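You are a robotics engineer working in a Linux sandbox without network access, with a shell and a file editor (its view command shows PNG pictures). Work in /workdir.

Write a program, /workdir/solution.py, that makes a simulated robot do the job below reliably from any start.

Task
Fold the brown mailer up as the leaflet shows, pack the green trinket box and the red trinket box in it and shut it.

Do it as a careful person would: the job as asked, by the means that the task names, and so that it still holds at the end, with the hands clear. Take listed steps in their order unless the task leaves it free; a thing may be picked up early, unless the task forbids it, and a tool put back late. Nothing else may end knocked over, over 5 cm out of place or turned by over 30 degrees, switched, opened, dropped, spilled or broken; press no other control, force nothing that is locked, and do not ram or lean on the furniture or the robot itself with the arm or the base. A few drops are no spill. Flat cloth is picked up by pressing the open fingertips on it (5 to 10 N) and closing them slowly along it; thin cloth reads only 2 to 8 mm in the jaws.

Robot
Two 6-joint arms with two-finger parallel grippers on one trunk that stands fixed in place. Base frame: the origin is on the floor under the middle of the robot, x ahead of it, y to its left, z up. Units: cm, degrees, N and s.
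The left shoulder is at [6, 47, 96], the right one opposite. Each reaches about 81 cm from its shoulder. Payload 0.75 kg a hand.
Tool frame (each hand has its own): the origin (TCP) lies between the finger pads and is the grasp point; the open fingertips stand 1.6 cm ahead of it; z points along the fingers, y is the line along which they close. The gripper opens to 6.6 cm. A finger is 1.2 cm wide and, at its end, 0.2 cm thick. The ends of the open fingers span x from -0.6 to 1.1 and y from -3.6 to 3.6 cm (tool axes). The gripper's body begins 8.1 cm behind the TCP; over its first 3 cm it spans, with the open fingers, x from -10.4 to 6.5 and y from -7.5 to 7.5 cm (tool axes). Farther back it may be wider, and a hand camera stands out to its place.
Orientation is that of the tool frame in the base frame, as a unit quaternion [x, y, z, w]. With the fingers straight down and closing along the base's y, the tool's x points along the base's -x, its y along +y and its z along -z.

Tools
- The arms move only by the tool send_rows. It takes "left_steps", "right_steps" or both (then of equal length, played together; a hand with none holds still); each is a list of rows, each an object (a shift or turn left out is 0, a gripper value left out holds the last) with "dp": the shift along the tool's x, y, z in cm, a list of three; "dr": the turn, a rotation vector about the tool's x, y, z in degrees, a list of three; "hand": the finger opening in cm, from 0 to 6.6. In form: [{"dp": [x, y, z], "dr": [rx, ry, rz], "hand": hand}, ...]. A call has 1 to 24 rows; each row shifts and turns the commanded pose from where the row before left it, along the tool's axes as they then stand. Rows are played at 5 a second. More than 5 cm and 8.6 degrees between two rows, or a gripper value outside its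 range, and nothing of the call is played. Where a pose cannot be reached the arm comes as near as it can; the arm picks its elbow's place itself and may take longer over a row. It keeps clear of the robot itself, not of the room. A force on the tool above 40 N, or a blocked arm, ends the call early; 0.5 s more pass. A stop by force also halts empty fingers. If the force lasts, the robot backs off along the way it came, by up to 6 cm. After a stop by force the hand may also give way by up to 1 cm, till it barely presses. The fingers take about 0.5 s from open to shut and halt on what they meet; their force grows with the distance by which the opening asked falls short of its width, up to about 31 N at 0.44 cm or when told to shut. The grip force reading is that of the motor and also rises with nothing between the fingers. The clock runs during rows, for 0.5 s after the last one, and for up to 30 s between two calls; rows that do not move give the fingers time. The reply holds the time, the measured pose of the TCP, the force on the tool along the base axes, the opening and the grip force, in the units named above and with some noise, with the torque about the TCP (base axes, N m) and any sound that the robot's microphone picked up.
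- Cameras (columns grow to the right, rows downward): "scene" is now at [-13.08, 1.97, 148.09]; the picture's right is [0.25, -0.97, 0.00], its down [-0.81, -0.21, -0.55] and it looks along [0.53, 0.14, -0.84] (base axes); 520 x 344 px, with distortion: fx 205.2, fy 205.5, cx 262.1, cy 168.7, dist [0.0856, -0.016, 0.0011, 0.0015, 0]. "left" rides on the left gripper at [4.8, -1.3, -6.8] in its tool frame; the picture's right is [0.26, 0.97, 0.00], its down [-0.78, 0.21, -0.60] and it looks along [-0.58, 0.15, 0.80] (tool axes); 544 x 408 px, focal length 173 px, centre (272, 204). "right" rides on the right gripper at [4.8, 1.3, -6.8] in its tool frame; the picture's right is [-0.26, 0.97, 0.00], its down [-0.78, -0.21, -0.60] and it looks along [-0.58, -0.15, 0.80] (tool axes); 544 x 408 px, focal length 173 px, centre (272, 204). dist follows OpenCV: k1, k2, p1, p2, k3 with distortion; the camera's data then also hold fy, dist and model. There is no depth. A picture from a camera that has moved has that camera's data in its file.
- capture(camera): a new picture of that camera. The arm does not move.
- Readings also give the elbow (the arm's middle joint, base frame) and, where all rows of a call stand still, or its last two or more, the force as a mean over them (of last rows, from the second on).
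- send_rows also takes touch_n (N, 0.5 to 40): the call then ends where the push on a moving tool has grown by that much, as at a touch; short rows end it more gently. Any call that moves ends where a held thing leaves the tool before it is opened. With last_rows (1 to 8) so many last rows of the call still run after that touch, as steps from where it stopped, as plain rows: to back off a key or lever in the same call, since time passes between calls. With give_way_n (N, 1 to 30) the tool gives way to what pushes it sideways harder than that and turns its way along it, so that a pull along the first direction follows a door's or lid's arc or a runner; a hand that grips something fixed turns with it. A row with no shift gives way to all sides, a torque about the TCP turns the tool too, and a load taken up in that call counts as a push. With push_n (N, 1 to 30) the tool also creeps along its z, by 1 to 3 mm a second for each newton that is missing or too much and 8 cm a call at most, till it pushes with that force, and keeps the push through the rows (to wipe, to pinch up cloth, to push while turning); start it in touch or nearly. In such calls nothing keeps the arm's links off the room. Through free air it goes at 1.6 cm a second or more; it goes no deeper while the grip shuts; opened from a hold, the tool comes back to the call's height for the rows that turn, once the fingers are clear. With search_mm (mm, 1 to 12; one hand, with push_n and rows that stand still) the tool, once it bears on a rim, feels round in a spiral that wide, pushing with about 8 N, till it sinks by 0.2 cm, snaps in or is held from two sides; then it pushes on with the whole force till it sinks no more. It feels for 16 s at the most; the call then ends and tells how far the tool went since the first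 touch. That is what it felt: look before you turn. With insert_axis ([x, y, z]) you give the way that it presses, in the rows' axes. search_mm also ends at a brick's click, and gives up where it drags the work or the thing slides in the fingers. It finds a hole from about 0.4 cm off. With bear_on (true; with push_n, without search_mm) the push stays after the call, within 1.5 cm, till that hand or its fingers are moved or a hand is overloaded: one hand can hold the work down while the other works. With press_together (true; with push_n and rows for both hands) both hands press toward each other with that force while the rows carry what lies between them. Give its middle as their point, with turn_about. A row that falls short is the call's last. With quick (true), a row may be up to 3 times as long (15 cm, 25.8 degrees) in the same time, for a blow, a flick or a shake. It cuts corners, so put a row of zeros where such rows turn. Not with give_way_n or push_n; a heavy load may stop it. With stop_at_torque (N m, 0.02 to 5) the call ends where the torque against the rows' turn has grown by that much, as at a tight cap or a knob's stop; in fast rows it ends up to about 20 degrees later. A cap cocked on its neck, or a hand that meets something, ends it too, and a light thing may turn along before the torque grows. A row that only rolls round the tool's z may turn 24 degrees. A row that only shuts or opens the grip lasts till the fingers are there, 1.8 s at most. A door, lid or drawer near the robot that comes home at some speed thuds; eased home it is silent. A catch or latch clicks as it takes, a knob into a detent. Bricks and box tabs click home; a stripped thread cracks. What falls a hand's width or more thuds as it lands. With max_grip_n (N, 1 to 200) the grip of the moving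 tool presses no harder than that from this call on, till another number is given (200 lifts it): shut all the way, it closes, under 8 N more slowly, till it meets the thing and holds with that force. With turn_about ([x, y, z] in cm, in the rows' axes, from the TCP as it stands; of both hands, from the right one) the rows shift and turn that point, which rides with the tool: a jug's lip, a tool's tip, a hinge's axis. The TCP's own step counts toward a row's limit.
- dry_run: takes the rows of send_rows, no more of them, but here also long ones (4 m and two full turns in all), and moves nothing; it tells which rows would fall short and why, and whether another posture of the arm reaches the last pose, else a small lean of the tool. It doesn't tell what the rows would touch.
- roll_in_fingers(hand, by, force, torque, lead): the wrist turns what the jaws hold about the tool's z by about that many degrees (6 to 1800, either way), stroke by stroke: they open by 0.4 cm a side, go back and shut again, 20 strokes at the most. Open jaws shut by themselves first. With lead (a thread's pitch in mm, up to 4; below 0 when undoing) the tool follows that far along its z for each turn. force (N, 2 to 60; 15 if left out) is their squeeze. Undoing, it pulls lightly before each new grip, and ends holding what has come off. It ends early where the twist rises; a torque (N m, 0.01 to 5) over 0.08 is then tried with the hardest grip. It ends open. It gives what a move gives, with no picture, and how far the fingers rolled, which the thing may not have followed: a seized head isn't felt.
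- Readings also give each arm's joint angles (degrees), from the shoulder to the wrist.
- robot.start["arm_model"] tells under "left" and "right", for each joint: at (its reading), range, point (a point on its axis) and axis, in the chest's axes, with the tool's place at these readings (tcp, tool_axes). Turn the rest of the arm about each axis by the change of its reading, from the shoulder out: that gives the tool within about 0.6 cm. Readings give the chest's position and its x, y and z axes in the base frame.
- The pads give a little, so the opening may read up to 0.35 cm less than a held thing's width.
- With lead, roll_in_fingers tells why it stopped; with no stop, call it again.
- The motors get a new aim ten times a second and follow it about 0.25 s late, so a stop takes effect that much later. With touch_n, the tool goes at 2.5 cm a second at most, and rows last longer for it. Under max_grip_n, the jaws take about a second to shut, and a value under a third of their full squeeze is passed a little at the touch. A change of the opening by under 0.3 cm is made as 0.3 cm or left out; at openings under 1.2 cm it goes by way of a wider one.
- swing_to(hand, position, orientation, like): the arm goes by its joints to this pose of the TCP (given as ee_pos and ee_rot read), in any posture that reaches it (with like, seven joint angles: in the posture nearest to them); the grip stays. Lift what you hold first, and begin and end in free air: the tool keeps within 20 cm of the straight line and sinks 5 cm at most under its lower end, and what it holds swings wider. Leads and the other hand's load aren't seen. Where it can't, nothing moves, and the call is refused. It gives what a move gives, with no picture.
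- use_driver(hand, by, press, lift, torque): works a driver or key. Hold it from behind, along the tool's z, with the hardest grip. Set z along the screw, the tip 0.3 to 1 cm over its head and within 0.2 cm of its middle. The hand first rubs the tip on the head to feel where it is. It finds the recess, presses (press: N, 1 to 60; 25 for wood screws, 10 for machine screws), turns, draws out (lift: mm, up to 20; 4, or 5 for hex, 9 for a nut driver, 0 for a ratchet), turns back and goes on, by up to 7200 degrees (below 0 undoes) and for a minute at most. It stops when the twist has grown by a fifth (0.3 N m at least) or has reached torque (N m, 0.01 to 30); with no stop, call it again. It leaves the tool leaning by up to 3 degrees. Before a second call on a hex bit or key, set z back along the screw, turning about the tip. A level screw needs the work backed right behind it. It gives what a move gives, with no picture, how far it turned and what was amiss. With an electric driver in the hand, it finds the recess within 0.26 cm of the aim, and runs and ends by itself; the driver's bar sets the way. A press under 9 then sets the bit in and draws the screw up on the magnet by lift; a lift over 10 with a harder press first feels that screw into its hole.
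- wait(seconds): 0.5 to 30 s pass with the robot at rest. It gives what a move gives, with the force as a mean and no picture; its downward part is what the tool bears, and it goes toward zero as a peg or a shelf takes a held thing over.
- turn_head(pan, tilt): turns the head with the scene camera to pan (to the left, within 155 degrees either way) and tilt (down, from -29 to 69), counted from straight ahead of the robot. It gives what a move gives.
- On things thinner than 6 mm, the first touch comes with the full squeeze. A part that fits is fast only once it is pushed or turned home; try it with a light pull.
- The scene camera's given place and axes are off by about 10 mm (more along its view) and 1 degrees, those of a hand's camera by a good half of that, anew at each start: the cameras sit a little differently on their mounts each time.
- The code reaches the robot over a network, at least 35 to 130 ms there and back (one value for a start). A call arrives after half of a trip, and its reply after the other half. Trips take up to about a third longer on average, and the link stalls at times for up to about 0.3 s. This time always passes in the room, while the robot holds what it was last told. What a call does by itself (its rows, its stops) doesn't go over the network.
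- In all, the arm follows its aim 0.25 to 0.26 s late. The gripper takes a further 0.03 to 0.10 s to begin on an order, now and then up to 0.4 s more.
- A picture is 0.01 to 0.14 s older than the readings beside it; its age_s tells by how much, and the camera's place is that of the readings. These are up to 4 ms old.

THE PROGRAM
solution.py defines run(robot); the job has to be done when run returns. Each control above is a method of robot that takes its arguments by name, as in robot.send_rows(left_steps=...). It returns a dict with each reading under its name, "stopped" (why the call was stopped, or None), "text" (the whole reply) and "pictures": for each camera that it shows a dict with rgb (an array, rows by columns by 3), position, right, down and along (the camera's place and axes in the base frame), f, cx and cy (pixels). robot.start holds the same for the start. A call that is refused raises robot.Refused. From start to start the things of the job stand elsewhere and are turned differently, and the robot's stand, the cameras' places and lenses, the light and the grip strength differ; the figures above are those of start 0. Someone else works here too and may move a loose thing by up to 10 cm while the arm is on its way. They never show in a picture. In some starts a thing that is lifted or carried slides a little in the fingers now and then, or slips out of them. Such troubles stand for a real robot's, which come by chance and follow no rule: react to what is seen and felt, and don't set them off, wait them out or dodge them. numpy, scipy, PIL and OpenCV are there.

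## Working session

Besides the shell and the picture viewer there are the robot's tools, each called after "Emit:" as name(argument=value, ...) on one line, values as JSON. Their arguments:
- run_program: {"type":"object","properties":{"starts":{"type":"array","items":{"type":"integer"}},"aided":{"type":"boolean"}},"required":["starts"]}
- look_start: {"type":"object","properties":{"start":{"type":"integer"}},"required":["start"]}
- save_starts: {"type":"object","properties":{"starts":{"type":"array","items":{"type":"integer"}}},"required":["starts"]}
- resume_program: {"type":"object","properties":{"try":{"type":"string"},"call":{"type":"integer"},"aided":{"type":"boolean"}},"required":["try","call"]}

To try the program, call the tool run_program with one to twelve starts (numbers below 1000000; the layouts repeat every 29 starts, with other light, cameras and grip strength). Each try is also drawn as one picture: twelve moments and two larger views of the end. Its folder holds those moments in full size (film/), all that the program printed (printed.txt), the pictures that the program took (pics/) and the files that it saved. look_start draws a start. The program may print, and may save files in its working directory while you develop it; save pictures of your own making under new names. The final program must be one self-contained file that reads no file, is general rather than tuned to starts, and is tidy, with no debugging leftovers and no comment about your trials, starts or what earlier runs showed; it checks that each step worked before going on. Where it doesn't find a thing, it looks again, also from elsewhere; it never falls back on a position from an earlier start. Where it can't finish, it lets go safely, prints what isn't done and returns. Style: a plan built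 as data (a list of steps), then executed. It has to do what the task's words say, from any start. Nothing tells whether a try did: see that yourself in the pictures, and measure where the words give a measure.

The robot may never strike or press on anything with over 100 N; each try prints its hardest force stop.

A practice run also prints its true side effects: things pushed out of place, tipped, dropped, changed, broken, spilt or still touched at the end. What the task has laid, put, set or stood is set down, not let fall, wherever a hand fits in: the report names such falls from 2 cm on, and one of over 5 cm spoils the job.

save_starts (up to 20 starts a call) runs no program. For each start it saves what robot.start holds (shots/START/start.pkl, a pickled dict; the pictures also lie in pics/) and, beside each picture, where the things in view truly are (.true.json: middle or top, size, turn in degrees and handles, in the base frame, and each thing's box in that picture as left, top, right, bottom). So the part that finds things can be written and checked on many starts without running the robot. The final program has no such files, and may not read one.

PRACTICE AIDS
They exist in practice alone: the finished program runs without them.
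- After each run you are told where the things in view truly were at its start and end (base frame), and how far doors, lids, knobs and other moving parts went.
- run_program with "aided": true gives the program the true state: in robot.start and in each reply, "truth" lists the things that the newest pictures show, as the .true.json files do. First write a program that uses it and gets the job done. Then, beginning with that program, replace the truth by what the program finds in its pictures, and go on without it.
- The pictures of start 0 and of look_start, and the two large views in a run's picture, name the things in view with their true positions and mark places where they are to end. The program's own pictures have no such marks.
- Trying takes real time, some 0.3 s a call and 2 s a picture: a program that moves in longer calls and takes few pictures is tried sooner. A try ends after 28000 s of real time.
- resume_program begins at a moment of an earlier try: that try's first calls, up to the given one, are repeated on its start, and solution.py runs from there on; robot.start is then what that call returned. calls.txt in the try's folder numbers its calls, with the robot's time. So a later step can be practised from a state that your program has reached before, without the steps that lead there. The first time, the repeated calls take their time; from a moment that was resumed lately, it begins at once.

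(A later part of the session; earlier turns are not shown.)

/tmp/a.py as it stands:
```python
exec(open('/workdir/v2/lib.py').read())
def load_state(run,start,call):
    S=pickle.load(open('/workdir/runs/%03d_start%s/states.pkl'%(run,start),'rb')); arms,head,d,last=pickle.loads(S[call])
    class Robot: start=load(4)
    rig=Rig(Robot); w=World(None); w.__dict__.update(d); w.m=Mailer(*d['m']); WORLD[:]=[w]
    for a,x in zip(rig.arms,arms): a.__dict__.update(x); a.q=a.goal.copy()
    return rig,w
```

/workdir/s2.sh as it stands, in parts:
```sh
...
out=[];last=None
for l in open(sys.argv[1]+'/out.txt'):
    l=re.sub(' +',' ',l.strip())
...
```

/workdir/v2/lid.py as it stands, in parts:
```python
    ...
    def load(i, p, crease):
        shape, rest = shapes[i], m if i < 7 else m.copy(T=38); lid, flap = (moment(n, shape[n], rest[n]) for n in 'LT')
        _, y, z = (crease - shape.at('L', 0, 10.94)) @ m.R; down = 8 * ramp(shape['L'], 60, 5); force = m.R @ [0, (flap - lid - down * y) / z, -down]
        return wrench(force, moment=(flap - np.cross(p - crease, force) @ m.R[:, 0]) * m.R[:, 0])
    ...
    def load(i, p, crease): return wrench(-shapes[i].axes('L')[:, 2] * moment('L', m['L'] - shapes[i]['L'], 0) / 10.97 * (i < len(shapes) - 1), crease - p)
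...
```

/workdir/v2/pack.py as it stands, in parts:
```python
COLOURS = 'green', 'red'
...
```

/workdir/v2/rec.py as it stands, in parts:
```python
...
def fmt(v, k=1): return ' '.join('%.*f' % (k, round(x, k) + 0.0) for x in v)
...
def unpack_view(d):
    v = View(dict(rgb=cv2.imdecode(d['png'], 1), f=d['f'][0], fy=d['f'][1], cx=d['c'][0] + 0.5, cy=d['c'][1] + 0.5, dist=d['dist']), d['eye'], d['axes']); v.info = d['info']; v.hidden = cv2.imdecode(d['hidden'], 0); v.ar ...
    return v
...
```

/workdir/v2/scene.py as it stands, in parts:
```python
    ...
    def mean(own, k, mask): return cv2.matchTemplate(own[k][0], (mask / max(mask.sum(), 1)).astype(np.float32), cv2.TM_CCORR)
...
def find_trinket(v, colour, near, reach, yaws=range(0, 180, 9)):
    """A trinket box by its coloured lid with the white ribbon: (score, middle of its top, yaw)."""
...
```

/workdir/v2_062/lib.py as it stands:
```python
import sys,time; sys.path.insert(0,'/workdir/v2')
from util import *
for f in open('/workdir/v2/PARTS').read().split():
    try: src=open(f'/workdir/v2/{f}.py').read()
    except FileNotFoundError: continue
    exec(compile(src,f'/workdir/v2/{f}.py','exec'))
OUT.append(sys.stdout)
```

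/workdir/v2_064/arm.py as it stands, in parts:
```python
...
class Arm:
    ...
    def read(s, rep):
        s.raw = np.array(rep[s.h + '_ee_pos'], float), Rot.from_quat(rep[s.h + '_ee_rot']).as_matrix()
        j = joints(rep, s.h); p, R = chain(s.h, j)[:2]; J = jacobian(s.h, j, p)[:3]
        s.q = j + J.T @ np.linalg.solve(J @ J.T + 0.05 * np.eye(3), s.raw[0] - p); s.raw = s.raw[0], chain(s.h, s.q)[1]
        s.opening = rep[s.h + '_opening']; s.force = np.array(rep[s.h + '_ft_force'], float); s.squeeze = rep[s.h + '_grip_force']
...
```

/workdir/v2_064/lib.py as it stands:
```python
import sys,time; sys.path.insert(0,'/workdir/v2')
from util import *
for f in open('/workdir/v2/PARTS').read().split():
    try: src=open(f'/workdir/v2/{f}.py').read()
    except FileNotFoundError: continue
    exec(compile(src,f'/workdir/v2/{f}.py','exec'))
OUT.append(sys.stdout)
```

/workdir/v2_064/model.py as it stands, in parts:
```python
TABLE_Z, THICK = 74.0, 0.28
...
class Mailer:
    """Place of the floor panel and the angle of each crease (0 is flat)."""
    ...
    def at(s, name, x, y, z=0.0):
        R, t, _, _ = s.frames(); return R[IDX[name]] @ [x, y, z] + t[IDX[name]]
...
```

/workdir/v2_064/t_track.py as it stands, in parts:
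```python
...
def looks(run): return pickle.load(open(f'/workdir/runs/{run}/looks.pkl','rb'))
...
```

View /workdir/view/a.png

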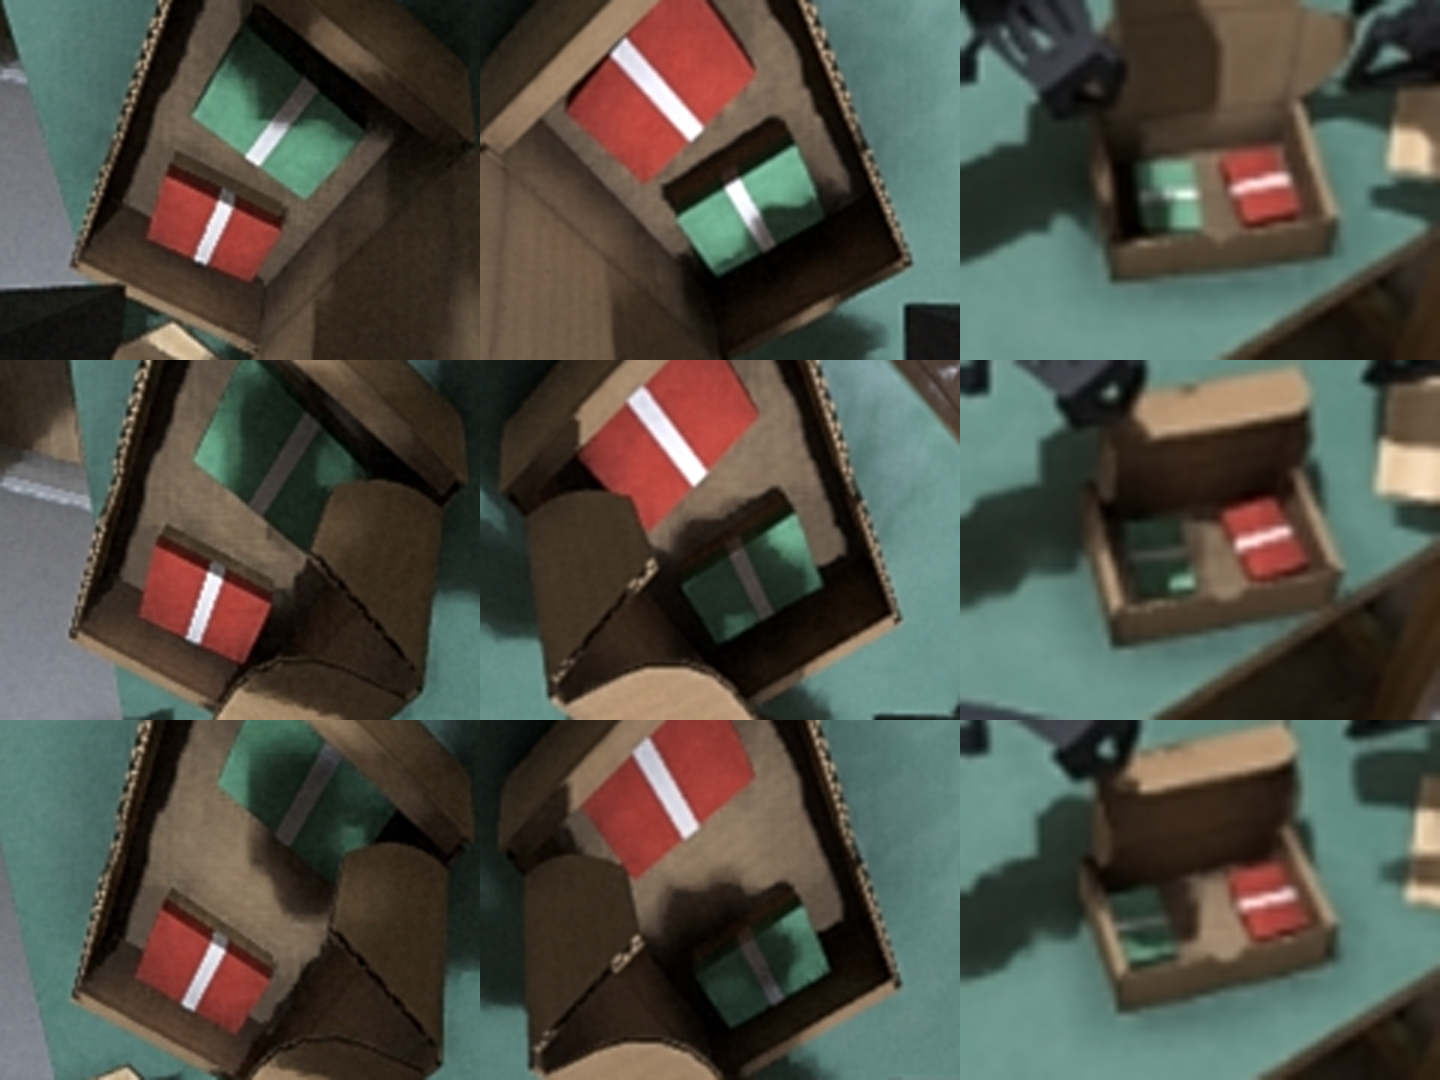

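```bash
cd /workdir; cat v2/pack.py | cut -c1-330
```

```text
COLOURS = 'green', 'red'
def yaw_of(axes): return math.degrees(math.atan2(axes[1, 0], axes[0, 0]))
def in_mailer(w, p): return bool((abs((p - w.m.pos) @ w.m.R)[:2] < [6.5, 4.5]).all())
def ground_under(w, p):
    """The height of what a trinket box at p stands on."""
    centre, axes, half = w.things['board']
    return TABLE_Z + (THICK if in_mailer(w, p) else 2 * half[2] * (abs((p - centre) @ axes) < half)[:2].all())
def spot_trinket(w, name, v, near, reach, **options):
    """How well a view shows a trinket box near a place, and that box."""
    for reach in (reach, 1.5): score, near, yaw = find_trinket(v, name, np.r_[near[:2], ground_under(w, near) + 2 * TRINKET[2]], reach, **options)
    log('    trinket', name, '%.2f' % score, against_truth(w, name, near - TRINKET[2] * UP, yaw))
    return score, (near - TRINKET[2] * UP, Rz(yaw), TRINKET)
def spot_board(w, v, near, reach):
    """Whether a view shows the board near a place."""
    score, top, yaw = find_board(v, w.m, near, reach); log('    board %.2f' % score, fmt(top), yaw); seen = score > (0.5 if np.linalg.norm((top - near)[:2]) < 1.5 else 0.68)
    if seen or 'board' not in w.things: w.things['board'] = top - BOARD[2] * UP, Rz(yaw), BOARD
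    return seen
def look_down_on(rig, w, centre):
    """The right hand's view of a place, with the left hand out of its way."""
    a = rig.right; toward = SH[a.h] - centre; azimuth = math.degrees(math.atan2(toward[1], toward[0]))
    if np.linalg.norm((rig.left.pose()[0] - centre)[:2]) < 12: stand_by(rig, w, rig.left)
    views = [((turn / 40) ** 2 + ((elevation - 68) / 20) ** 2 + ((distance - 20) / 8) ** 2, azimuth + turn, elevation, distance)
             for turn, elevation, distance in itertools.product((0, -25, -50), (45, 52, 60, 68, 76), (20, 25, 30))]
    go_and_see(rig, w, a, centre, views, 2.0); v = hand_view(rig, a); keep_view(w, v)
    return v
def see_upside_down(rig, w, name):
    """A trinket box that has fallen on one of the mailer's walls may lie upside down inside."""
    score, top, yaw = find_underside(look_down_on(rig, w, w.m.pos), w.m.at('floor', 0, 0, THICK / 2 + 2 * TRINKET[2]), 6); log('    underside %.2f' % score, fmt((top - w.m.pos) @ w.m.R))
    if score < 1.6 or w.m['F'] < 80 or not in_mailer(w, top): raise Trouble('the %s trinket box is nowhere to be seen' % name)
    return top - TRINKET[2] * UP, Rz(yaw), TRINKET
def see_trinket(rig, w, name):
    """Find a trinket box from close by. If it isn't there, look in the mailer and, with the head's camera, all round."""
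    near = expected = w.things[name][0]; set_in_mailer = in_mailer(w, near) and name not in w.fallen
    for turn in range(5):
        v = look_down_on(rig, w, near)
        if not in_mailer(w, near): spot_board(w, v, w.things['board'][0], 6)
        score, box = spot_trinket(w, name, v, near, 1.5 if set_in_mailer and not turn else 14)
        if score > SURE or (score > 0.7 and set_in_mailer and np.linalg.norm(box[0] - expected) < 1.2):
            w.things[name] = box; near, last = box[0], near
            if np.linalg.norm((near - last)[:2]) < 6: break
        elif turn == 1 and w.m['F'] > 80: near = w.m.pos
        else:
            stand_by(rig, w, rig.right); near = spot_trinket(w, name, head_view(rig), near, 15 + 5 * turn)[1][0]
    else: w.things[name] = see_upside_down(rig, w, name)
    if in_mailer(w, w.things[name][0]): w.packed.add(name)

SURE, GRASP_DEPTH = 1.3, 1.25
def grasp_axes(yaw, side, forward, flip): return Rz(yaw) @ rot([0, side, 0]) @ rot([forward, 0, 0]) @ frame(-UP, y=[flip, 0, 0])
def free_slot(w, name):
    """Where along the mailer's floor a trinket box is to stand."""
    for other in w.packed - {name}:
        centre, axes, half = w.things[other]; x = (centre - w.m.pos) @ w.m.R[:, 0]
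        return -np.sign(x) * np.clip(abs(w.m.R[:, 0] @ axes) @ half + 3.3 - abs(x), 1.5, 3.8)
    return 2.8
def pack_options(rig, w, name):
    """Take a trinket box across its short side and stand it on the mailer's floor. Jaws that come askew straighten it about half."""
    m, slot = w.m, free_slot(w, name); centre, axes, half = w.things[name]; walls = ('li', 'ri', 'lt', 'rt'); inside = name in w.packed
    wide, above, touch = (5.4, 7.2, ('floor', *walls, *w.packed)) if inside else (6.6, 3.5, (name, 'board', 'table'))
    def make(heading, skew, side, forward, flip):
        R, S = grasp_axes(heading + skew, side, forward, flip), grasp_axes(m.yaw + skew / 2, side / 2, forward, flip); ahead = 0.025 * forward
        p = centre + Rz(heading)[:, 1] * ahead + (half[2] - GRASP_DEPTH) * UP; to = m.at('floor', slot, 0.3 + ahead, THICK / 2 + 2 * half[2] - GRASP_DEPTH)
        return [Mark(p - R[:, 2] + (above - 1) * UP, R, wide, m), Mark(p, R, wide, m, touch), Mark(p + (above + 0.5) * UP, R, 4.4, m, (name,)),
                Mark(to + 7.2 * UP - 1.5 * m.R[:, 1], S, 4.4, m), Mark(to + 4 * UP - 0.4 * m.R[:, 1], S, 4.4, m, walls), Mark(to, S, 5.1, m, ('floor', *walls, *w.packed))]
    for a, skew, side, forward, turn, flip in itertools.product(rig.arms, (0,) if inside else (0, 12, -12, 22, -22), (0, 7, -7, 13, -13), (0, 10, 20, 28, 35), (0, 180), (1, -1)):
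        heading = yaw_of(axes) + turn; effort = reach_cost(a, centre, grasp_axes(heading + skew, side, forward, flip))
        if effort < 3: yield option((skew / 20) ** 2 + (side / 11) ** 2 + (forward / 35) ** 2, a, make, heading, skew, side, forward, flip, counted=effort)
def check_trinket(rig, w, a, name):
    """See with the hand's camera that a trinket box stands where it was last seen."""
    centre, axes, _ = w.things[name]; v = hand_view(rig, a); keep_view(w, v); score, box = spot_trinket(w, name, v, centre, 1.5, yaws=yaw_of(axes) + np.array([-6, 0, 6]))
    if score < 0.8 or np.linalg.norm(box[0] - centre) > 0.7 or abs(box[1][:, 0] @ axes[:, 1]) > sind(9): raise Moved('the %s trinket box has moved' % name)
    return box[0] - centre
def set_down(rig, a, p, R):
    """Lower what the jaws hold till it stands, and open them a little."""
    rig.move(a, [(p + 0.7 * UP, R)], speed=1.0); rig.settle(a); rig.move(a, [(p, R, None, -3 * UP)], speed=0.3); trace(rig, a, 'down', True)
    if a.opening < 3.5: raise Slipped('the trinket box has slipped out')
    a.goal, a.gripping, wider = a.q.copy(), False, min(6.6, a.opening + 0.8); rig.move(a, [(*a.pose(), wider)]); rig.grip(a, wider, max_grip_n=200)
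def fetch(rig, w, stroke, name):
    """Carry a trinket box to its place. If the hand is held up on the way, it takes it back."""
    a, marks = stroke.arm, stroke.marks; begin(rig, w, stroke); shift = 0 if name in w.packed else check_trinket(rig, w, a, name); grasp, S = marks[1].p + shift, marks[-1].R
    centre, axes, half = w.things.pop(name); slot = w.m.at('floor', free_slot(w, name), 0.3, THICK / 2 + half[2]); w.packed.discard(name)
    try:
        rig.move(a, [(grasp, marks[1].R)], speed=1.0); rig.settle(a, 0.2, 2); rig.grip(a, 0, max_grip_n=20); rig.grip(a, 0); trace(rig, a, 'grip', True)
        if not 3.7 < a.opening < 5.6: raise Trouble('the jaws missed the %s trinket box' % name)
        a.gripping = True; w.fallen.add(name); rig.move(a, [(marks[2].p, marks[2].R)], speed=1.2); a.held = S.T @ (slot - marks[-1].p), S.T @ w.m.R, half
        travel(rig, w, a, stroke.postures[3].q); rig.settle(a); trace(rig, a, 'over', True); SABOTAGE(rig, a)
        if a.opening < 3.5: raise Slipped('the trinket box has slipped out')
        rig.move(a, [(marks[4].p, S)], speed=1.0); set_down(rig, a, marks[5].p, S); w.fallen.discard(name); rig.move(a, [(k.p, S) for k in marks[4:2:-1]], speed=1.5)
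    except Trouble:
        if a.gripping: rig.grip(a, 0)
        if a.gripping and a.opening > 3.5:
            withdraw(rig, a, max(0, TABLE_Z + 9 - a.pose()[0][2]) * UP); travel(rig, w, a, stroke.postures[2].q); set_down(rig, a, grasp, marks[1].R); withdraw(rig, a, 6 * UP)
        raise
    finally:
        p = a.pose()[0]; w.things[name] = (np.r_[p[:2], ground_under(w, p) + half[2]], w.m.R, half) if a.held else (centre, axes, half); a.held = None
def pack(rig, w, stroke):
    """Pack a trinket box that can be grasped, or else draw one nearer. One that has fallen into the mailer is set in its place, if the jaws fit round it."""
    waiting = sorted(set(COLOURS) - (w.packed - w.fallen), key=lambda name: (name not in w.fallen, np.linalg.norm(w.things[name][0] - SH['right'])))
    for limit in (5.5, 9.0):
        for name in waiting:
            see_trinket(rig, w, name); inside = name in w.packed
            if inside and name not in w.fallen: return
            if inside: w.fallen.discard(name)
            for stroke in strokes(w, pack_options(rig, w, name), limit=limit):
                describe(w, stroke); fetch(rig, w, stroke, name); see_trinket(rig, w, name); return
            if inside: return
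        for names in (riders(w, name) for name in waiting):
            shift = way_to_park(w, names); log('    nearer', names, fmt(shift))
            if np.linalg.norm(shift) > 1.5: return slide_things(rig, w, names, shift)
    raise NoRoom('the trinket boxes are out of reach')
```

```bash
cd /workdir; grep -n "def find_trinket" -A22 v2/sight.py | cut -c1-300; cat > /tmp/drift.py <<'EOF'
exec(open('/tmp/a.py').read())
import sys,glob
for s in sys.argv[2:]:
    L=pickle.load(open('/workdir/runs/%s_start%s/looks.pkl'%(sys.argv[1],s),'rb')); print('start',s)
    for e in L:
        if e['kind']!='look' or len(e['packed'])<2: continue
        m=Mailer(*e['got'])
        if m['L']>30: continue
        out=[]
        for name in COLOURS:
            x0=(e['things'][name][0]-m.pos)@m.R[:,0]; best=[]
            for x in e['views'][:2]:
                v=unpack_view(x); near=m.at('floor',0,0,THICK/2+2.3)
                for reach in (6,1.5): sc,near,yaw=find_trinket(v,name,near,reach)
                best.append('%.1f[%s %.0f]'%(sc,fmt(((near-m.pos)@m.R)[:2]),(yaw-m.yaw+90)%180-90))
            out.append(name[0]+' '+' '.join(best))
        print(' ',e['call'],'L%.0f T%.0f'%(m['L'],m['T']),*out)
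EOF
python3 /tmp/drift.py 066 59 58 61
```

```text
start 59
  945 L0 T3 g 1.6[-2.7 0.1 -2] 1.7[-3.0 0.1 -3] r 1.8[4.6 0.3 4] 1.9[4.3 0.2 6]
  986 L0 T0 g 1.8[-2.9 0.1 -5] 1.8[-3.1 0.1 -5] r 1.8[4.6 0.3 6] 1.8[4.3 0.2 6]
  1029 L0 T0 g 1.5[-2.8 0.2 -3] 1.4[-3.5 0.0 -6] r 1.8[4.9 0.4 6] 1.6[3.8 0.2 11]
  1056 L0 T40 g 1.7[-2.8 0.1 -6] 1.7[-3.1 -0.1 -4] r 1.8[4.6 0.3 5] 1.9[4.4 0.1 5]
  1141 L7 T70 g 1.4[-3.6 0.0 -2] 1.5[-3.6 0.0 -4] r 1.8[5.0 0.0 5] 1.8[4.7 -0.2 6]
  1219 L4 T68 g 1.4[-4.0 0.2 -7] 1.4[-4.1 0.1 -5] r 1.8[5.2 0.0 4] 1.7[5.0 -0.1 4]
  1302 L3 T70 g 1.3[-4.5 0.4 -6] 1.5[-4.9 0.1 -4] r 1.8[5.4 0.0 3] 1.7[4.4 -0.2 3]
  1384 L3 T72 g 1.2[-4.7 0.4 -8] 1.6[-5.4 0.2 0] r 1.9[5.5 -0.1 0] 1.7[4.3 -0.3 0]
start 58
  770 L0 T0 g 1.8[3.8 0.3 -1] 1.8[3.1 0.3 -5] r 1.9[-2.6 -1.0 12] 1.8[-3.3 -0.9 12]
  814 L0 T0 g 1.8[3.7 0.3 -1] 1.8[3.4 0.3 -3] r 1.9[-2.6 -1.0 14] 1.9[-3.0 -1.0 12]
  856 L0 T0 g 1.4[3.6 0.4 -7] 1.3[3.0 0.4 3] r 1.8[-2.5 -1.0 12] 1.7[-3.7 -1.1 16]
  884 L0 T38 g 1.8[3.7 0.2 -3] 1.8[3.2 0.3 -5] r 1.8[-2.6 -1.0 12] 1.8[-3.1 -1.0 15]
start 61
  843 L0 T0 g 1.8[3.3 0.3 -1] 1.8[2.9 0.2 -3] r 1.9[-2.8 -0.8 13] 1.9[-3.1 -0.7 11]
  883 L0 T0 g 1.8[3.3 0.2 -1] 1.7[2.9 0.2 -3] r 1.8[-2.7 -0.7 11] 1.9[-3.0 -0.8 11]
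  919 L0 T0 g 1.8[3.2 0.2 1] 1.8[2.7 0.1 -1] r 1.8[-2.6 -0.7 11] 1.7[-3.3 -0.9 11]
  946 L0 T38 g 1.8[3.2 0.3 0] 1.8[2.9 0.1 -4] r 1.9[-2.8 -0.7 10] 1.8[-3.1 -0.9 14]
```

```bash
cd /workdir; cat > /tmp/drift2.py <<'EOF'
exec(open('/tmp/a.py').read())
import sys,glob,re
for d in sorted(glob.glob('/workdir/runs/06[46]_start*')):
    L=pickle.load(open(d+'/looks.pkl','rb')); out=[]; seen=set()
    for e in L:
        n=len(e.get('packed',()))
        if e['kind']!='look' or n==0 or n in seen: continue
        seen.add(n); m=Mailer(*e['got'])
        for name in sorted(e['packed'],key=lambda k:-(e['things'][k][0]-m.pos)@m.R[:,0]):
            P=[]
            for x in e['views'][:2]:
                v=unpack_view(x); near=m.at('floor',0,0,THICK/2+2.3)
                for reach in (6,1.5): sc,near,yaw=find_trinket(v,name,near,reach)
                if sc>1.2: P.append([*((near-m.pos)@m.R)[:2],(yaw-m.yaw+90)%180-90])
            p=np.mean(P,0) if P else np.zeros(3); out.append('%d%s[%4.1f %4.1f %3.0f]'%(n,name[0],*p)+(' ext %.1f'%(abs(p[0])+2.2*math.cos(math.radians(p[2]))+3.2*abs(math.sin(math.radians(p[2])))) if n==2 else ''))
    downs=re.findall(r'down \w+ (\[.*?\] e\[.*?\] F\[.*?\] o...)',open(d+'/out.txt').read())
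    print(d[14:].replace('_start','/'),*out,downs[-1:])
EOF
python3 /tmp/drift2.py; cat v2/board.py | cut -c1-330
```

```text
064/30 1r[ 3.1 -0.2  -1] 2r[ 3.4 -0.1   0] ext 5.6 2g[-3.2  0.5  -8] ext 5.8 ['[-2.9 1.0 1.9] e[-3 2 6] F[-1 -2 9] o4.9']
064/33 1g[ 2.9  0.3  -3] 2g[ 3.2  0.4   1] ext 5.5 2r[-2.9  0.3  -4] ext 5.4 ['[-3.0 1.0 1.7] e[-1 2 5] F[1 -1 5] o4.7']
064/34 1r[ 2.9  0.6  -0] 2r[ 3.1  0.7  -2] ext 5.4 2g[-3.1 -0.0   5] ext 5.6 ['[-2.8 0.7 1.7] e[0 -1 4] F[1 -2 6] o4.4']
064/36 1g[ 2.6 -0.5  -7] 2g[ 2.9 -0.5  -8] ext 5.5 2r[-3.3 -0.1  11] ext 6.1 ['[-3.5 0.9 1.5] e[-2 1 2] F[3 -2 6] o4.3']
064/38 1g[ 3.0  0.0   1] 2g[ 3.4  0.2  -0] ext 5.6 2r[-2.8  0.3   0] ext 5.1 ['[-2.9 0.9 1.5] e[-1 1 2] F[0 -1 4] o4.5']
064/39 1r[ 2.9  0.5   2] 2r[ 3.2  0.5   1] ext 5.5 2g[-2.9  0.4  -4] ext 5.3 ['[-2.9 0.9 1.6] e[-2 1 3] F[4 -3 5] o4.5']
064/42 1g[ 2.9  0.4  -1] 2g[ 3.3  0.3  -1] ext 5.5 2r[-3.1  0.2   6] ext 5.6 ['[-3.0 1.0 2.1] e[-1 2 8] F[6 -4 19] o4.3']
064/44 1r[ 2.6  0.2  -0] 2r[ 3.8  0.4   1] ext 6.1 2g[-2.2  0.6  -7] ext 4.8 ['[-3.3 0.5 2.3] e[-3 0 10] F[0 -4 19] o4.2']
064/48 1r[ 2.8  0.3   1] 2r[ 3.0  0.3   1] ext 5.2 2g[-3.1  0.1   2] ext 5.4 ['[-2.8 0.8 1.5] e[-1 0 3] F[1 0 5] o4.5']
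064/50 1r[ 2.8  0.5  -1] 2r[ 3.3  0.6  -1] ext 5.5 2g[-2.7  0.2  -5] ext 5.1 ['[-2.8 0.8 1.4] e[0 0 1] F[1 -1 4] o4.5']
064/53 1r[ 3.0  0.2  -1] 2r[ 3.3  0.2   3] ext 5.6 2g[-2.9  0.3  -2] ext 5.3 ['[-2.8 0.9 1.5] e[-1 1 2] F[1 -1 5] o4.4']
064/56 1r[ 2.8  0.0   1] 2r[ 3.3  0.2   3] ext 5.6 2g[-2.6  0.5   2] ext 4.9 ['[-2.7 0.7 1.2] e[-2 -1 -1] F[3 -5 7] o4.3']
066/58 1g[ 2.7  0.2  -1] 2g[ 3.5  0.3  -3] ext 5.8 2r[-3.0 -1.0  12] ext 5.8 ['[-2.9 0.7 1.1] e[-2 -1 -2] F[1 -1 3] o4.2']
066/59 1r[ 2.9 -0.1   5] 2r[ 4.4  0.3   5] ext 6.9 2g[-2.9  0.1  -3] ext 5.2 ['[-2.5 1.3 2.0] e[2 5 7] F[5 -2 12] o4.6']
066/60 1r[ 2.9 -0.2   1] 2r[ 3.1 -0.1   1] ext 5.4 2g[-3.0  0.6   1] ext 5.2 ['[-2.7 0.9 1.4] e[-2 1 1] F[-3 1 6] o4.4']
066/61 1g[ 2.8  0.2  -0] 2g[ 3.1  0.3  -2] ext 5.4 2r[-2.9 -0.7  12] ext 5.7 ['[-2.9 0.9 1.6] e[-1 1 3] F[4 -3 6] o4.3']
066/62 1g[ 2.9  0.6  -1] 2g[ 3.2  0.7   0] ext 5.4 2r[-2.9  0.3   2] ext 5.2 ['[-2.9 1.0 1.5] e[-2 2 2] F[2 -4 6] o4.4']
066/63 1r[ 2.9  0.2   1] 2r[ 3.5  0.3   1] ext 5.7 2g[-2.9  0.6  -1] ext 5.2 ['[-2.8 0.9 1.4] e[-1 1 1] F[-1 1 4] o4.5']
066/64 1r[ 2.9  0.0   0] 2r[ 3.0  0.0   1] ext 5.2 2g[-3.3  0.5  -1] ext 5.5 ['[-2.8 0.8 1.6] e[0 0 3] F[5 -4 4] o4.6']
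066/65 1g[ 2.7  0.6  -7] 2g[ 3.1  0.7  -7] ext 5.7 2r[-3.4  1.3   9] ext 6.1 ['[-3.0 0.9 1.4] e[1 1 0] F[2 -3 5] o4.3']
066/66 1r[ 2.5  0.5   2] 2r[ 2.8  0.6   5] ext 5.3 2g[-2.8  0.1  -1] ext 5.0 ['[-3.2 0.4 1.3] e[0 -1 0] F[3 -4 1] o4.2']
066/67 1g[ 3.1  0.1   2] 2g[ 3.4  0.2   1] ext 5.7 2r[-2.8  0.2   1] ext 5.1 ['[-2.8 0.9 1.5] e[0 1 2] F[-1 0 5] o4.5']
066/68 1r[ 2.9  0.2   4] 2r[ 3.5  0.4   4] ext 5.9 2g[-2.9  0.4  -1] ext 5.1 ['[-2.9 1.1 1.7] e[-2 3 5] F[0 -1 8] o4.8']
066/69 1g[ 2.9  0.3   0] 2g[ 3.2  0.4   1] ext 5.4 2r[-3.0  0.3  -1] ext 5.2 ['[-3.0 0.9 1.6] e[-3 1 3] F[-1 0 5] o4.6']

PARKING = np.array([51.5, -21.5])
SHIFTS = np.array(list(itertools.product(np.arange(-30, 31.0), np.arange(-36, 25.0), [0])))
def riders(w, name):
    """What goes along when a thing is slid: the board with all that stands on it, or a trinket box alone."""
    carried = ['board'] + [colour for colour in COLOURS if ground_under(w, w.things[colour][0]) > TABLE_Z + 0.5]
    return carried if name in carried else [name]
def berth(w, names, shift):
    """How far these things keep from the mailer and from the other loose things while they are slid."""
    grid = np.array(list(itertools.product(np.linspace(-1, 1, 5), np.linspace(-1, 1, 5), [-0.8])))
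    X = np.vstack([cloud_of(w.m)[0]] + [centre + grid * half @ axes.T for name, (centre, axes, half) in w.things.items() if name in ('board', *COLOURS) and name not in names])
    return min(box_gap((X - centre - t * shift) @ axes * [1, 1, 0.5], half).min() for centre, axes, half in map(w.things.get, names) for t in np.linspace(0, 1, 7))
def way_to_park(w, names):
    """The shift that brings the trinket boxes nearest to where they are easy to grasp, and leaves them well on the table."""
    point, normal = w.edge; least = min(1.0, berth(w, names, np.zeros(3)) - 0.2)
    inside = np.min([(w.things[name][0] + SHIFTS - point) @ normal - (5 if name == 'board' else 3.5) for name in names], 0)
    off = np.max([np.linalg.norm((w.things[name][0] + SHIFTS)[:, :2] - PARKING, axis=1) for name in names[1:] or names], 0)
    shifts = SHIFTS[np.argsort(off + 0.15 * np.linalg.norm(SHIFTS, axis=1) + 100 * (inside < 0))[:200]]
    return next((shift for shift in shifts if berth(w, names, shift) > least), np.zeros(3))
def slide_options(rig, w, names, shift, turn):
    """Fingers that lean the way they go would dig in, so they may do so only a little."""
    pivot = w.things[names[0]][0]; steps = np.linspace(0, 1, math.ceil(np.linalg.norm(shift) / 4) + 1)
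    leans = [(lean, R) for lean, R in attitudes((0, 15, 28, 38, 46), 45) if lean < 30 or R[:, 2] @ unit(shift) < 0.1]
    def make(spot, R):
        marks = [Mark(pivot + t * shift + Rz(t * turn) @ (spot - pivot) - lowest(R, 0) * UP, Rz(t * turn) @ R, 0, w.m) for t in steps]
        return [Mark(marks[0].p + 3 * UP, R, 0, w.m), *marks]
    for a, (centre, _, half), share, (lean, R) in itertools.product(rig.arms, map(w.things.get, names[1:] or names), (0, 0.6), leans):
        spot = centre + half[2] * UP + share * min(half[:2]) * unit((SH[a.h] - centre) * [1, 1, 0])
        effort = max(reach_cost(a, spot, R), reach_cost(a, spot + shift, Rz(turn) @ R))
        if effort < 4: yield option((lean / 35) ** 2 + share + abs(np.cross(spot - pivot, unit(shift))[2]) / 8, a, make, spot, R, counted=effort)
def slide_things(rig, w, names, shift, turn=0.0):
    """The shut fingers press on the top of one of these things and slide them, as far as the hand gets in one go."""
    bare = w.having(w.m); bare.things = {name: box for name, box in w.things.items() if name not in names}
    for share in (1, 0.7, 0.4):
        for stroke in strokes(bare, slide_options(rig, w, names, share * shift, share * turn)):
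            a, (first, *rest) = stroke.arm, stroke.marks[1:]; describe(w, stroke); begin(rig, w, stroke)
            rig.move(a, [(first.p + 0.7 * UP, first.R)], speed=1.0); rig.settle(a); rig.move(a, [(first.p, first.R, None, -5.5 * UP)], speed=0.4); trace(rig, a, 'on', True)
            if abs(a.pose()[0][2] - first.p[2]) > 0.6: raise Moved('the fingers did not land on it')
            rig.move(a, [(k.p, k.R, None, 2.2 * unit(shift) - 5.5 * UP) for k in rest], speed=0.8, turn=3); trace(rig, a, 'drawn', True); withdraw(rig, a, 4 * UP)
            for name in names:
                centre, axes, half = w.things[name]; w.things[name] = centre + share * shift, Rz(share * turn) @ axes, half
            return
    raise NoRoom('the hands cannot slide the ' + names[0])
def park(rig, w, stroke):
    """Slide the board to where it is out of the mailer's way and the trinket boxes are within easy reach."""
    w.board_home = w.board_home or w.things['board']; names = riders(w, 'board'); shift = way_to_park(w, names); log('    park', fmt(shift))
    try:
        if np.linalg.norm(shift) > 2.5: slide_things(rig, w, names, shift)
    except Trouble as trouble: log('  TROUBLE', trouble); recover(rig, w)
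    for name in COLOURS: see_trinket(rig, w, name)
    w.parked = np.linalg.norm(way_to_park(w, riders(w, 'board'))) <= 2.5
def board_astray(w):
    """The shift and the turn that would take the board back to where it was."""
    (centre, axes, _), (home, home_axes, _) = w.things['board'], w.board_home
    return (home - centre) * [1, 1, 0], (yaw_of(home_axes @ axes.T) + 45) % 90 - 45
def board_is_back(w):
    if not w.board_home: return True
    shift, turn = board_astray(w); return np.linalg.norm(shift) < 3.2 and abs(turn) < 15
def see_board(rig, w):
    """Find the board from close by. If it isn't there, look all round with the head's camera."""
    near = w.things['board'][0]
    for _ in range(3):
        if spot_board(w, look_down_on(rig, w, near), near, 7): return
        for a in rig.arms: stand_by(rig, w, a)
        near = find_board(head_view(rig), w.m, w.things['board'][0], 28)[1]
    raise Trouble('the board is nowhere to be seen')
def put_back(rig, w, stroke):
    """Slide the board back, keeping it off the mailer."""
    see_board(rig, w); shift, turn = board_astray(w); names = riders(w, 'board'); log('    astray', fmt(shift), turn)
    if board_is_back(w): return
    shift = max(shift + SHIFTS[np.linalg.norm(SHIFTS, axis=1) < 2.3], key=lambda other: min(berth(w, names, other), 1.2) - 0.2 * np.linalg.norm(other - shift))
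    try: slide_things(rig, w, names, shift, turn)
    except Trouble as trouble: log('  TROUBLE', trouble); recover(rig, w)
    see_board(rig, w); log('    astray', *board_astray(w))
```

```bash
cd /workdir; cat v2/shift.py | cut -c1-330; cat v2/track.py | cut -c1-330
```

```text
def clearance(w, m):
    """How far the mailer is from the other things, and its floor from hanging over the table's edge."""
    X = cloud_of(m)[0]; point, normal = w.edge; floor = rectangle(m.pos, m.yaw, 8.3, 5.6)
    gaps = [box_gap((X - centre) @ axes, half).min() for name, (centre, axes, half) in w.things.items() if name != 'platform' and name not in w.packed]
    return min(((floor - point) @ normal).min() + 1.5, *gaps)
def slide_path(w, goal):
    """Places from the mailer's own to the goal (x, y, yaw) that are clear of other things, or None."""
    m = w.m; start = np.r_[m.pos[:2], m.yaw]; first = clearance(w, m)
    for bulge in sorted(itertools.product((0, -3, 3, -6), (0, -3, 3, 6), (0, -15, 15)), key=lambda b: np.linalg.norm(b * np.array([1, 1, 0.25]))):
        length = np.linalg.norm((abs(goal - start) + 2 * np.abs(bulge)) * [1, 1, 0.25]); steps = np.linspace(0, 1, math.ceil(length / 2.2) + 1)
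        path = [m.placed(*(start + (goal - start) * t + 4 * t * (1 - t) * np.array(bulge))) for t in steps]
        if all(clearance(w, place) > min(0.9, first - 0.3 + t * length / 8) for place, t in zip(path[1:], steps[1:])): return path
    return None

DRAG_SPOTS = {'left': ((-5, 0), (-5, 8.3), (-11, 0), (0, 15), (-5, -8.3), (-5, 18)), 'right': ((6, -3), (11, 0), (10.5, -8.2), (16.5, -2), (5, -8.5), (6, 8.3))}
def drag_options(a, path):
    """The fingertips bear on the flat blank, or on the top of a finished side wall."""
    side = a.h[0]; walled = rolled_in(path[0], side); touch = [n for n in NAMES if n[0] == side and n[1] != 'w'] if walled else (*NAMES, 'table')
    spots = [(hand_of(side) * 8.05, y, 5.55) for y in (0, -2, -3.5)] if walled else [(x, y, THICK / 2) for x, y in DRAG_SPOTS[a.h]]
    def make(spot, axes):
        marks = [Mark(place.at('floor', *spot) - lowest(axes(place), 0) * UP, axes(place), 0, place, touch) for place in path]
        return [Mark(marks[0].p + 3 * UP, marks[0].R, 0, path[0])] + marks
    for spot, (lean, R) in itertools.product(spots, attitudes((0, 14, 28), 180) if walled else attitudes((0, 14, 28, 40), 90)):
        axes = lambda place, R=R: place.R @ R if walled else R
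        effort = max(reach_cost(a, place.at('floor', *spot), axes(place)) for place in (path[0], path[-1]))
        if effort < 3: yield option((lean / 35) ** 2 + 0.05 * max(0, 12 - math.hypot(*spot)), a, make, spot, axes, counted=effort)
def drag(rig, w, path):
    """A fingertip of each hand presses on the mailer and slides it."""
    stroke = choose_pair(rig, w, drag_options(rig.right, path), lambda a, stroke: drag_options(a, path), in_step=True); describe(w, stroke); pair = stroke, stroke.hold; force, level = 8.0, {}
    for own in pair:
        a, k = own.arm, own.marks[1]; (begin if own is stroke else approach)(rig, w, own)
        rig.move(a, [(k.p + 0.7 * UP, k.R)], speed=1.0); rig.move(a, [(k.p, k.R, None, -5 * UP)], speed=0.4); bear_down(rig, a, force); level[a] = a.pose()[0][2] + 0.05
    for i in range(2, len(stroke.marks)):
        plans = {}
        for own in pair:
            a, k = own.arm, own.marks[i]; a.planted = False; step = k.p - own.marks[i - 1].p
            plans[a] = rig.rows(a, [(np.r_[k.p[:2], min(a.pose()[0][2], level[a])], k.R, None, force * (0.5 * step / max(np.linalg.norm(step), 0.5) - UP))], 0.7)
        n = max(map(len, plans.values())); rig.play({a: stretched(rows, n) for a, rows in plans.items()}); trace(rig, rig.left, 'drag'); trace(rig, rig.right, 'drag', True)
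    for own in pair: withdraw(rig, own.arm, 4 * UP)
def carry(rig, w, path):
    """One hand takes the mailer by its front wall and slides it."""
    def make(x, side, flip):
        marks = [Mark(place.at('F', x, -9.0), place.axes('F') @ rot([0, 0, side]) @ frame([0, 1, 0], y=[0, 0, flip]), 3.0, place, ('F',)) for place in path]
        first, last = marks[0], marks[-1]
        return [Mark(first.p - 4.5 * first.R[:, 2], first.R, 3.0, path[0]), *marks, Mark(last.p - 4.5 * last.R[:, 2], last.R, 3.0, path[-1])]
    spots = (-2.4, 2.4) if any(rolled_in(w.m, side) for side in 'lr') else (-2.4, 2.4, -5, 5)
    stroke = choose(w, [option(abs(x) / 10 + (side / 30) ** 2, a, make, x, side, flip) for a, x, side, flip in itertools.product(rig.arms, spots, (0, 20, -20, 35, -35), (1, -1))])
    a, marks = stroke.arm, stroke.marks; describe(w, stroke); begin(rig, w, stroke); take(rig, a, marks[1]); trace(rig, a, 'grip')
    rig.move(a, [(k.p + 0.15 * UP, k.R) for k in marks[2:-1]], speed=1.2, turn=3); rig.move(a, [(marks[-2].p, marks[-2].R)]); rig.settle(a, 0.2, 2); trace(rig, a, 'carried', True); release(rig, a, 3.0, 5)
def slide(rig, w, path):
    """Slide the mailer along the path, as far as the hands get in one go."""
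    means = (carry, drag) if all(rolled_in(w.m, side) for side in 'lr') else (carry,) if w.m['F'] > 55 else (drag,)
    for part, by in itertools.product((path, path[:len(path) // 2 + 1], path[:3]), means):
        with contextlib.suppress(NoRoom):
            by(rig, w, part); w.m = part[-1]; return
    raise Trouble('the mailer cannot be slid')

HOMES = {'blank': (40, 10, -75), 'walls': (36.5, 2, -86), 'box': (37, 2, -86)}
PLACES = np.array(list(itertools.product(np.arange(28.5, 45, 1.5), np.arange(-2.5, 23, 1.5), np.arange(-104, -34, 6))))
def remoteness(place, other): return np.linalg.norm((np.asarray(place) - other) * [1.2, 1, 0.2], axis=-1)
def shapes_before(m, steps):
    """The mailer's shape as each of the steps will find it."""
    return list(itertools.accumulate(steps[:-1], lambda shape, step: shape.copy(**step.result), initial=m))
def hardship(rig, w, steps, m):
    """How hard the steps are with the mailer lying so: the worst cost, and much more for each one from the first that can't be done."""
    worst = 0.0
    for i, (step, shape) in enumerate(zip(steps, shapes_before(m, steps))):
        try: worst = max(worst, step.plan(rig, w.having(shape), *step.subject).cost) if step.plan else worst
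        except NoRoom: return worst + 20 * (len(steps) - i)
    return worst
def better_place(rig, w, steps):
    """The way to a place where the hands can do these steps, or None if the mailer may as well stay."""
    lowest_shape = w.m.copy(B=17) if 17 < w.m['B'] < 60 else w.m; here = np.r_[w.m.pos[:2], w.m.yaw]
    best, path, tried = hardship(rig, w, steps, w.m) - 0.5 + 10 * (clearance(w, lowest_shape) < 0.3), None, [here]; log('  here %.1f' % best)
    for place in PLACES[np.argsort(remoteness(PLACES, HOMES[steps[0].stage]) + 0.1 * remoteness(PLACES, here))]:
        if best < 4.2 + 0.35 * len(tried) or len(tried) > 12: break
        if remoteness(tried, place).min() < 2.2 or clearance(w, lowest_shape.placed(*place)) < 1.2: continue
        way = slide_path(w, place); tried.append(place); cost = hardship(rig, w, steps, way[-1]) if way else np.inf; log('  place', fmt(place), '%.1f' % cost)
        if cost < best: best, path = cost, way
    return path

def box_corners(centre, axes, half): return centre + (half * np.array(list(itertools.product((-1, 1), repeat=3)))) @ axes.T
def blank_out(w, v):
    """Take no note of where the view shows a packed trinket box."""
    boxes = hull_mask(v, [box_corners(centre, axes, half + 0.4) for centre, axes, half in map(w.things.get, w.packed)])
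    v.kind[..., 1:] *= 1 - boxes[..., None] * (w.m['L'] < 68)
def weigh_pixels(w, v):
    """What each pixel adds (in square cm) where the model covers it: less if it shows no card, more if it does and the table should lie behind."""
    point, normal = w.edge; angles = np.radians(np.arange(0, 360, 6)); ring = w.m.pos + 34 * np.c_[np.cos(angles), np.sin(angles), 0 * angles]
    ring -= np.minimum((ring - point) @ normal - 1, 0)[:, None] * normal; ahead = v.axes[:, 2]; level = ahead * [1, 1, 0]
    ring -= np.minimum((ring - v.eye) @ ahead - 4, 0)[:, None] * level / max(level @ level, 0.05)
    table = hull_mask(v, [ring]) & ~hull_mask(v, [box_corners(centre, axes, half + 0.8) for name, (centre, axes, half) in w.things.items() if name != 'platform' and name not in w.packed])
    v.worth = (v.kind[..., 0] * table - v.kind[..., 1]) * np.float32((w.m.pos - v.eye) @ ahead / v.f[0]) ** 2
def agreement(m, views):
    """How well the mailer's area and contour match the views."""
    total, polygons = 0.0, corners(m)
    for v in views:
        _, u, n, behind = outline(v, m.frames()); trust = 1.0 if v.arm else 0.4
        total += trust * 0.7 * cv2.sumElems(v.worth * draw([v.project(P) for P in polygons], v.worth.shape))[0]
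        if len(u):
            known = sample(v.kind, u + 2.5 * n)[:, :2].sum(1); known = np.where(behind, known, sample(v.kind, u - 2.5 * n)[:, :2].sum(1) * sample(v.kind, u + 2.5 * n)[:, 1] + sample(v.kind, u + 2.5 * n)[:, 0] * 0.5)
            total += trust * (edge_scores(v, u, n, behind, 2)[0].max(1) - 0.35 * np.minimum(known, 1)).sum()
    return total
RANGES = {'F': (0, 110, 5), 'B': (0, 94, 2), 'L': (0, 98, 2.5), 'T': (0, 125, 6), 'e': (-54, 94, 6), 'w': (-6, 94, 6), 'o': (0, 92, 4), 't': (0, 100, 6), 'i': (0, 180, 6)}
def scan(m, name, views, likely):
    """The mailer with the angle of one crease, or the curl of a side flap, that matches the views best. likely: the angles expected, the likeliest first."""
    if name[-1] == 'o' and len(likely) > 1:
        flap = lambda outer, rolled: levelled(m.copy(**{name: outer, name[0] + 't': rolled, name[0] + 'i': 0}))
        shapes = [flap(90, 180)] + [flap(outer, rolled) for outer in range(0, 73, 9) for rolled in range(0, 45 + 3 * outer // 2, 15)]
    else: shapes = [m.copy(**{name: angle}) for angle in np.arange(*RANGES[name[-1]]) if len(likely) > 1 or abs(angle - m[name]) < 30]
    if name == 'L' and likely[0] > 68: shapes += [m.copy(L=angle, T=176 - angle) for angle in np.arange(62, 86, 2.5)]
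    shapes = [m] + [shape for shape in shapes if corners(shape)[IDX[name]][:, 2].min() > TABLE_Z - 0.3]
    return max(shapes, key=lambda shape: agreement(shape, views) - min(abs(shape[name] - angle) + 8 * i for i, angle in enumerate(likely)) / 6)
def held_fast(m):
    """The creases that keep their angle because a side wall is rolled in, or the lid tucked in."""
    sides = [side for side in 'lr' if m[side + 'o'] > 75]
    return [side + part for side in sides for part in ('o', 't', 'i', 'fe', 'be')] + ['F', 'B'][:len(sides)] + ['lw', 'rw'] * int(m['L'] > 68)
def play_of(m):
    """How far each crease may have gone by itself: one that is still flat hardly moves."""
    return {**{name: 2.5 if m[name] else 0.6 for name in NAMES}, **dict.fromkeys(held_fast(m), 0.01)}
def levelled(m):
    """The mailer standing level, with no crease bent the wrong way, those that are nearly flat quite so, and those that are held fast square."""
    angles = np.clip(m.ang, *np.transpose([(0, 0)] + [RANGES[name[-1]][:2] for name in NAMES[1:]])); m = Mailer(m.pos, Rz(m.yaw), angles * (abs(angles) > 2.5))
    for side in 'lr':
        rolled = m[side + 't'] + m[side + 'i']; m[side + 't'] = min(0.82 * rolled, 20 + 0.45 * rolled); m[side + 'i'] = rolled - m[side + 't']
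    return m.copy(**dict.fromkeys(held_fast(m), 90))
def refit(m, views, doubt):
    """The mailer's place by the panels that have stayed as they were, then the angles of the others, then all together."""
    loose = LINEAGE[:, [IDX[name] for name in doubt if len(doubt[name]) > 1]].any(1)
    for v in views: v.eye, v.axes = v.eye0, v.axes0
    m = fit(m, views, play_of(m), (14, 9, 6, 4), (1.5, 5.0), skip=loose)[0]
    for name in sorted(doubt, key=lambda name: (name[-1] != 'o', IDX[name])):
        if name[-1] == 'o' or name not in held_fast(m): m = scan(m, name, views, doubt[name][::-1] if name[-1] not in 'ti' else (m[name],))
    for ear in ('lfe', 'lbe', 'rfe', 'rbe'):
        if m[ear] > 55 and ear not in (*doubt, *held_fast(m)): m = scan(m, ear, views, (m[ear],))
    spread = {**play_of(m), **{name: 2.0 if name[-1] == 'i' else 6.0 for name in doubt if name not in held_fast(m)}}
    m = levelled(fit(m, views, spread, (5, 3, 3))[0])
    return agreement(m, views), mismatch(m, views) + max(0, 160 - sum(v.support for v in views if v.arm)), m, [(v.eye, v.axes) for v in views]
def mismatch(m, views):
    """The area (square cm) at which the mailer and the hands' views disagree."""
    wrong = 0.0
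    for v in views:
        inside = draw([v.project(P) for P in corners(m)], v.worth.shape); rim = around(inside, 2) | around(1 - inside, 2)
        wrong += float((np.maximum(v.worth * (1 - 2.0 * inside), 0) * (1 - rim)).sum())
    return wrong
def track(w, views, doubt):
    """Fit the mailer to the views; if it doesn't match, search farther and doubt more. Returns whether it matches. doubt: {crease: (angle before, angle expected)}."""
    for v in views: weigh_pixels(w, v)
    found = [refit(w.m, views, doubt)]; unsure = {side + 'o': (50, 90) for side in 'lr' if rolled_in(w.m, side) and not seated(w, side)}
    for start in (w.m, w.m.copy(**{name: angles[0] for name, angles in doubt.items()})):
        if found[-1][1] < 45: break
        m = find_mailer(views, find_mailer(views, start, 14, range(-60, 61, 6))[1], 3, range(-6, 7, 2))[1]
        found.append(refit(m, views, {**{name: (m[name],) for name in NAMES[1:]}, **unsure, **doubt}))
    _, wrong, m, cameras = max(found, key=lambda fitted: fitted[0] - 15 * (fitted is not found[0])); w.m = m if wrong < 110 else w.m.placed(*m.pos[:2], m.yaw)
    for v, camera in zip(views, cameras): v.eye, v.axes = camera
    if wrong > 25 or len(found) > 1: log('    mis', [int(mismatch(w.m, [v])) for v in views], len(found))
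    return wrong < 110
```

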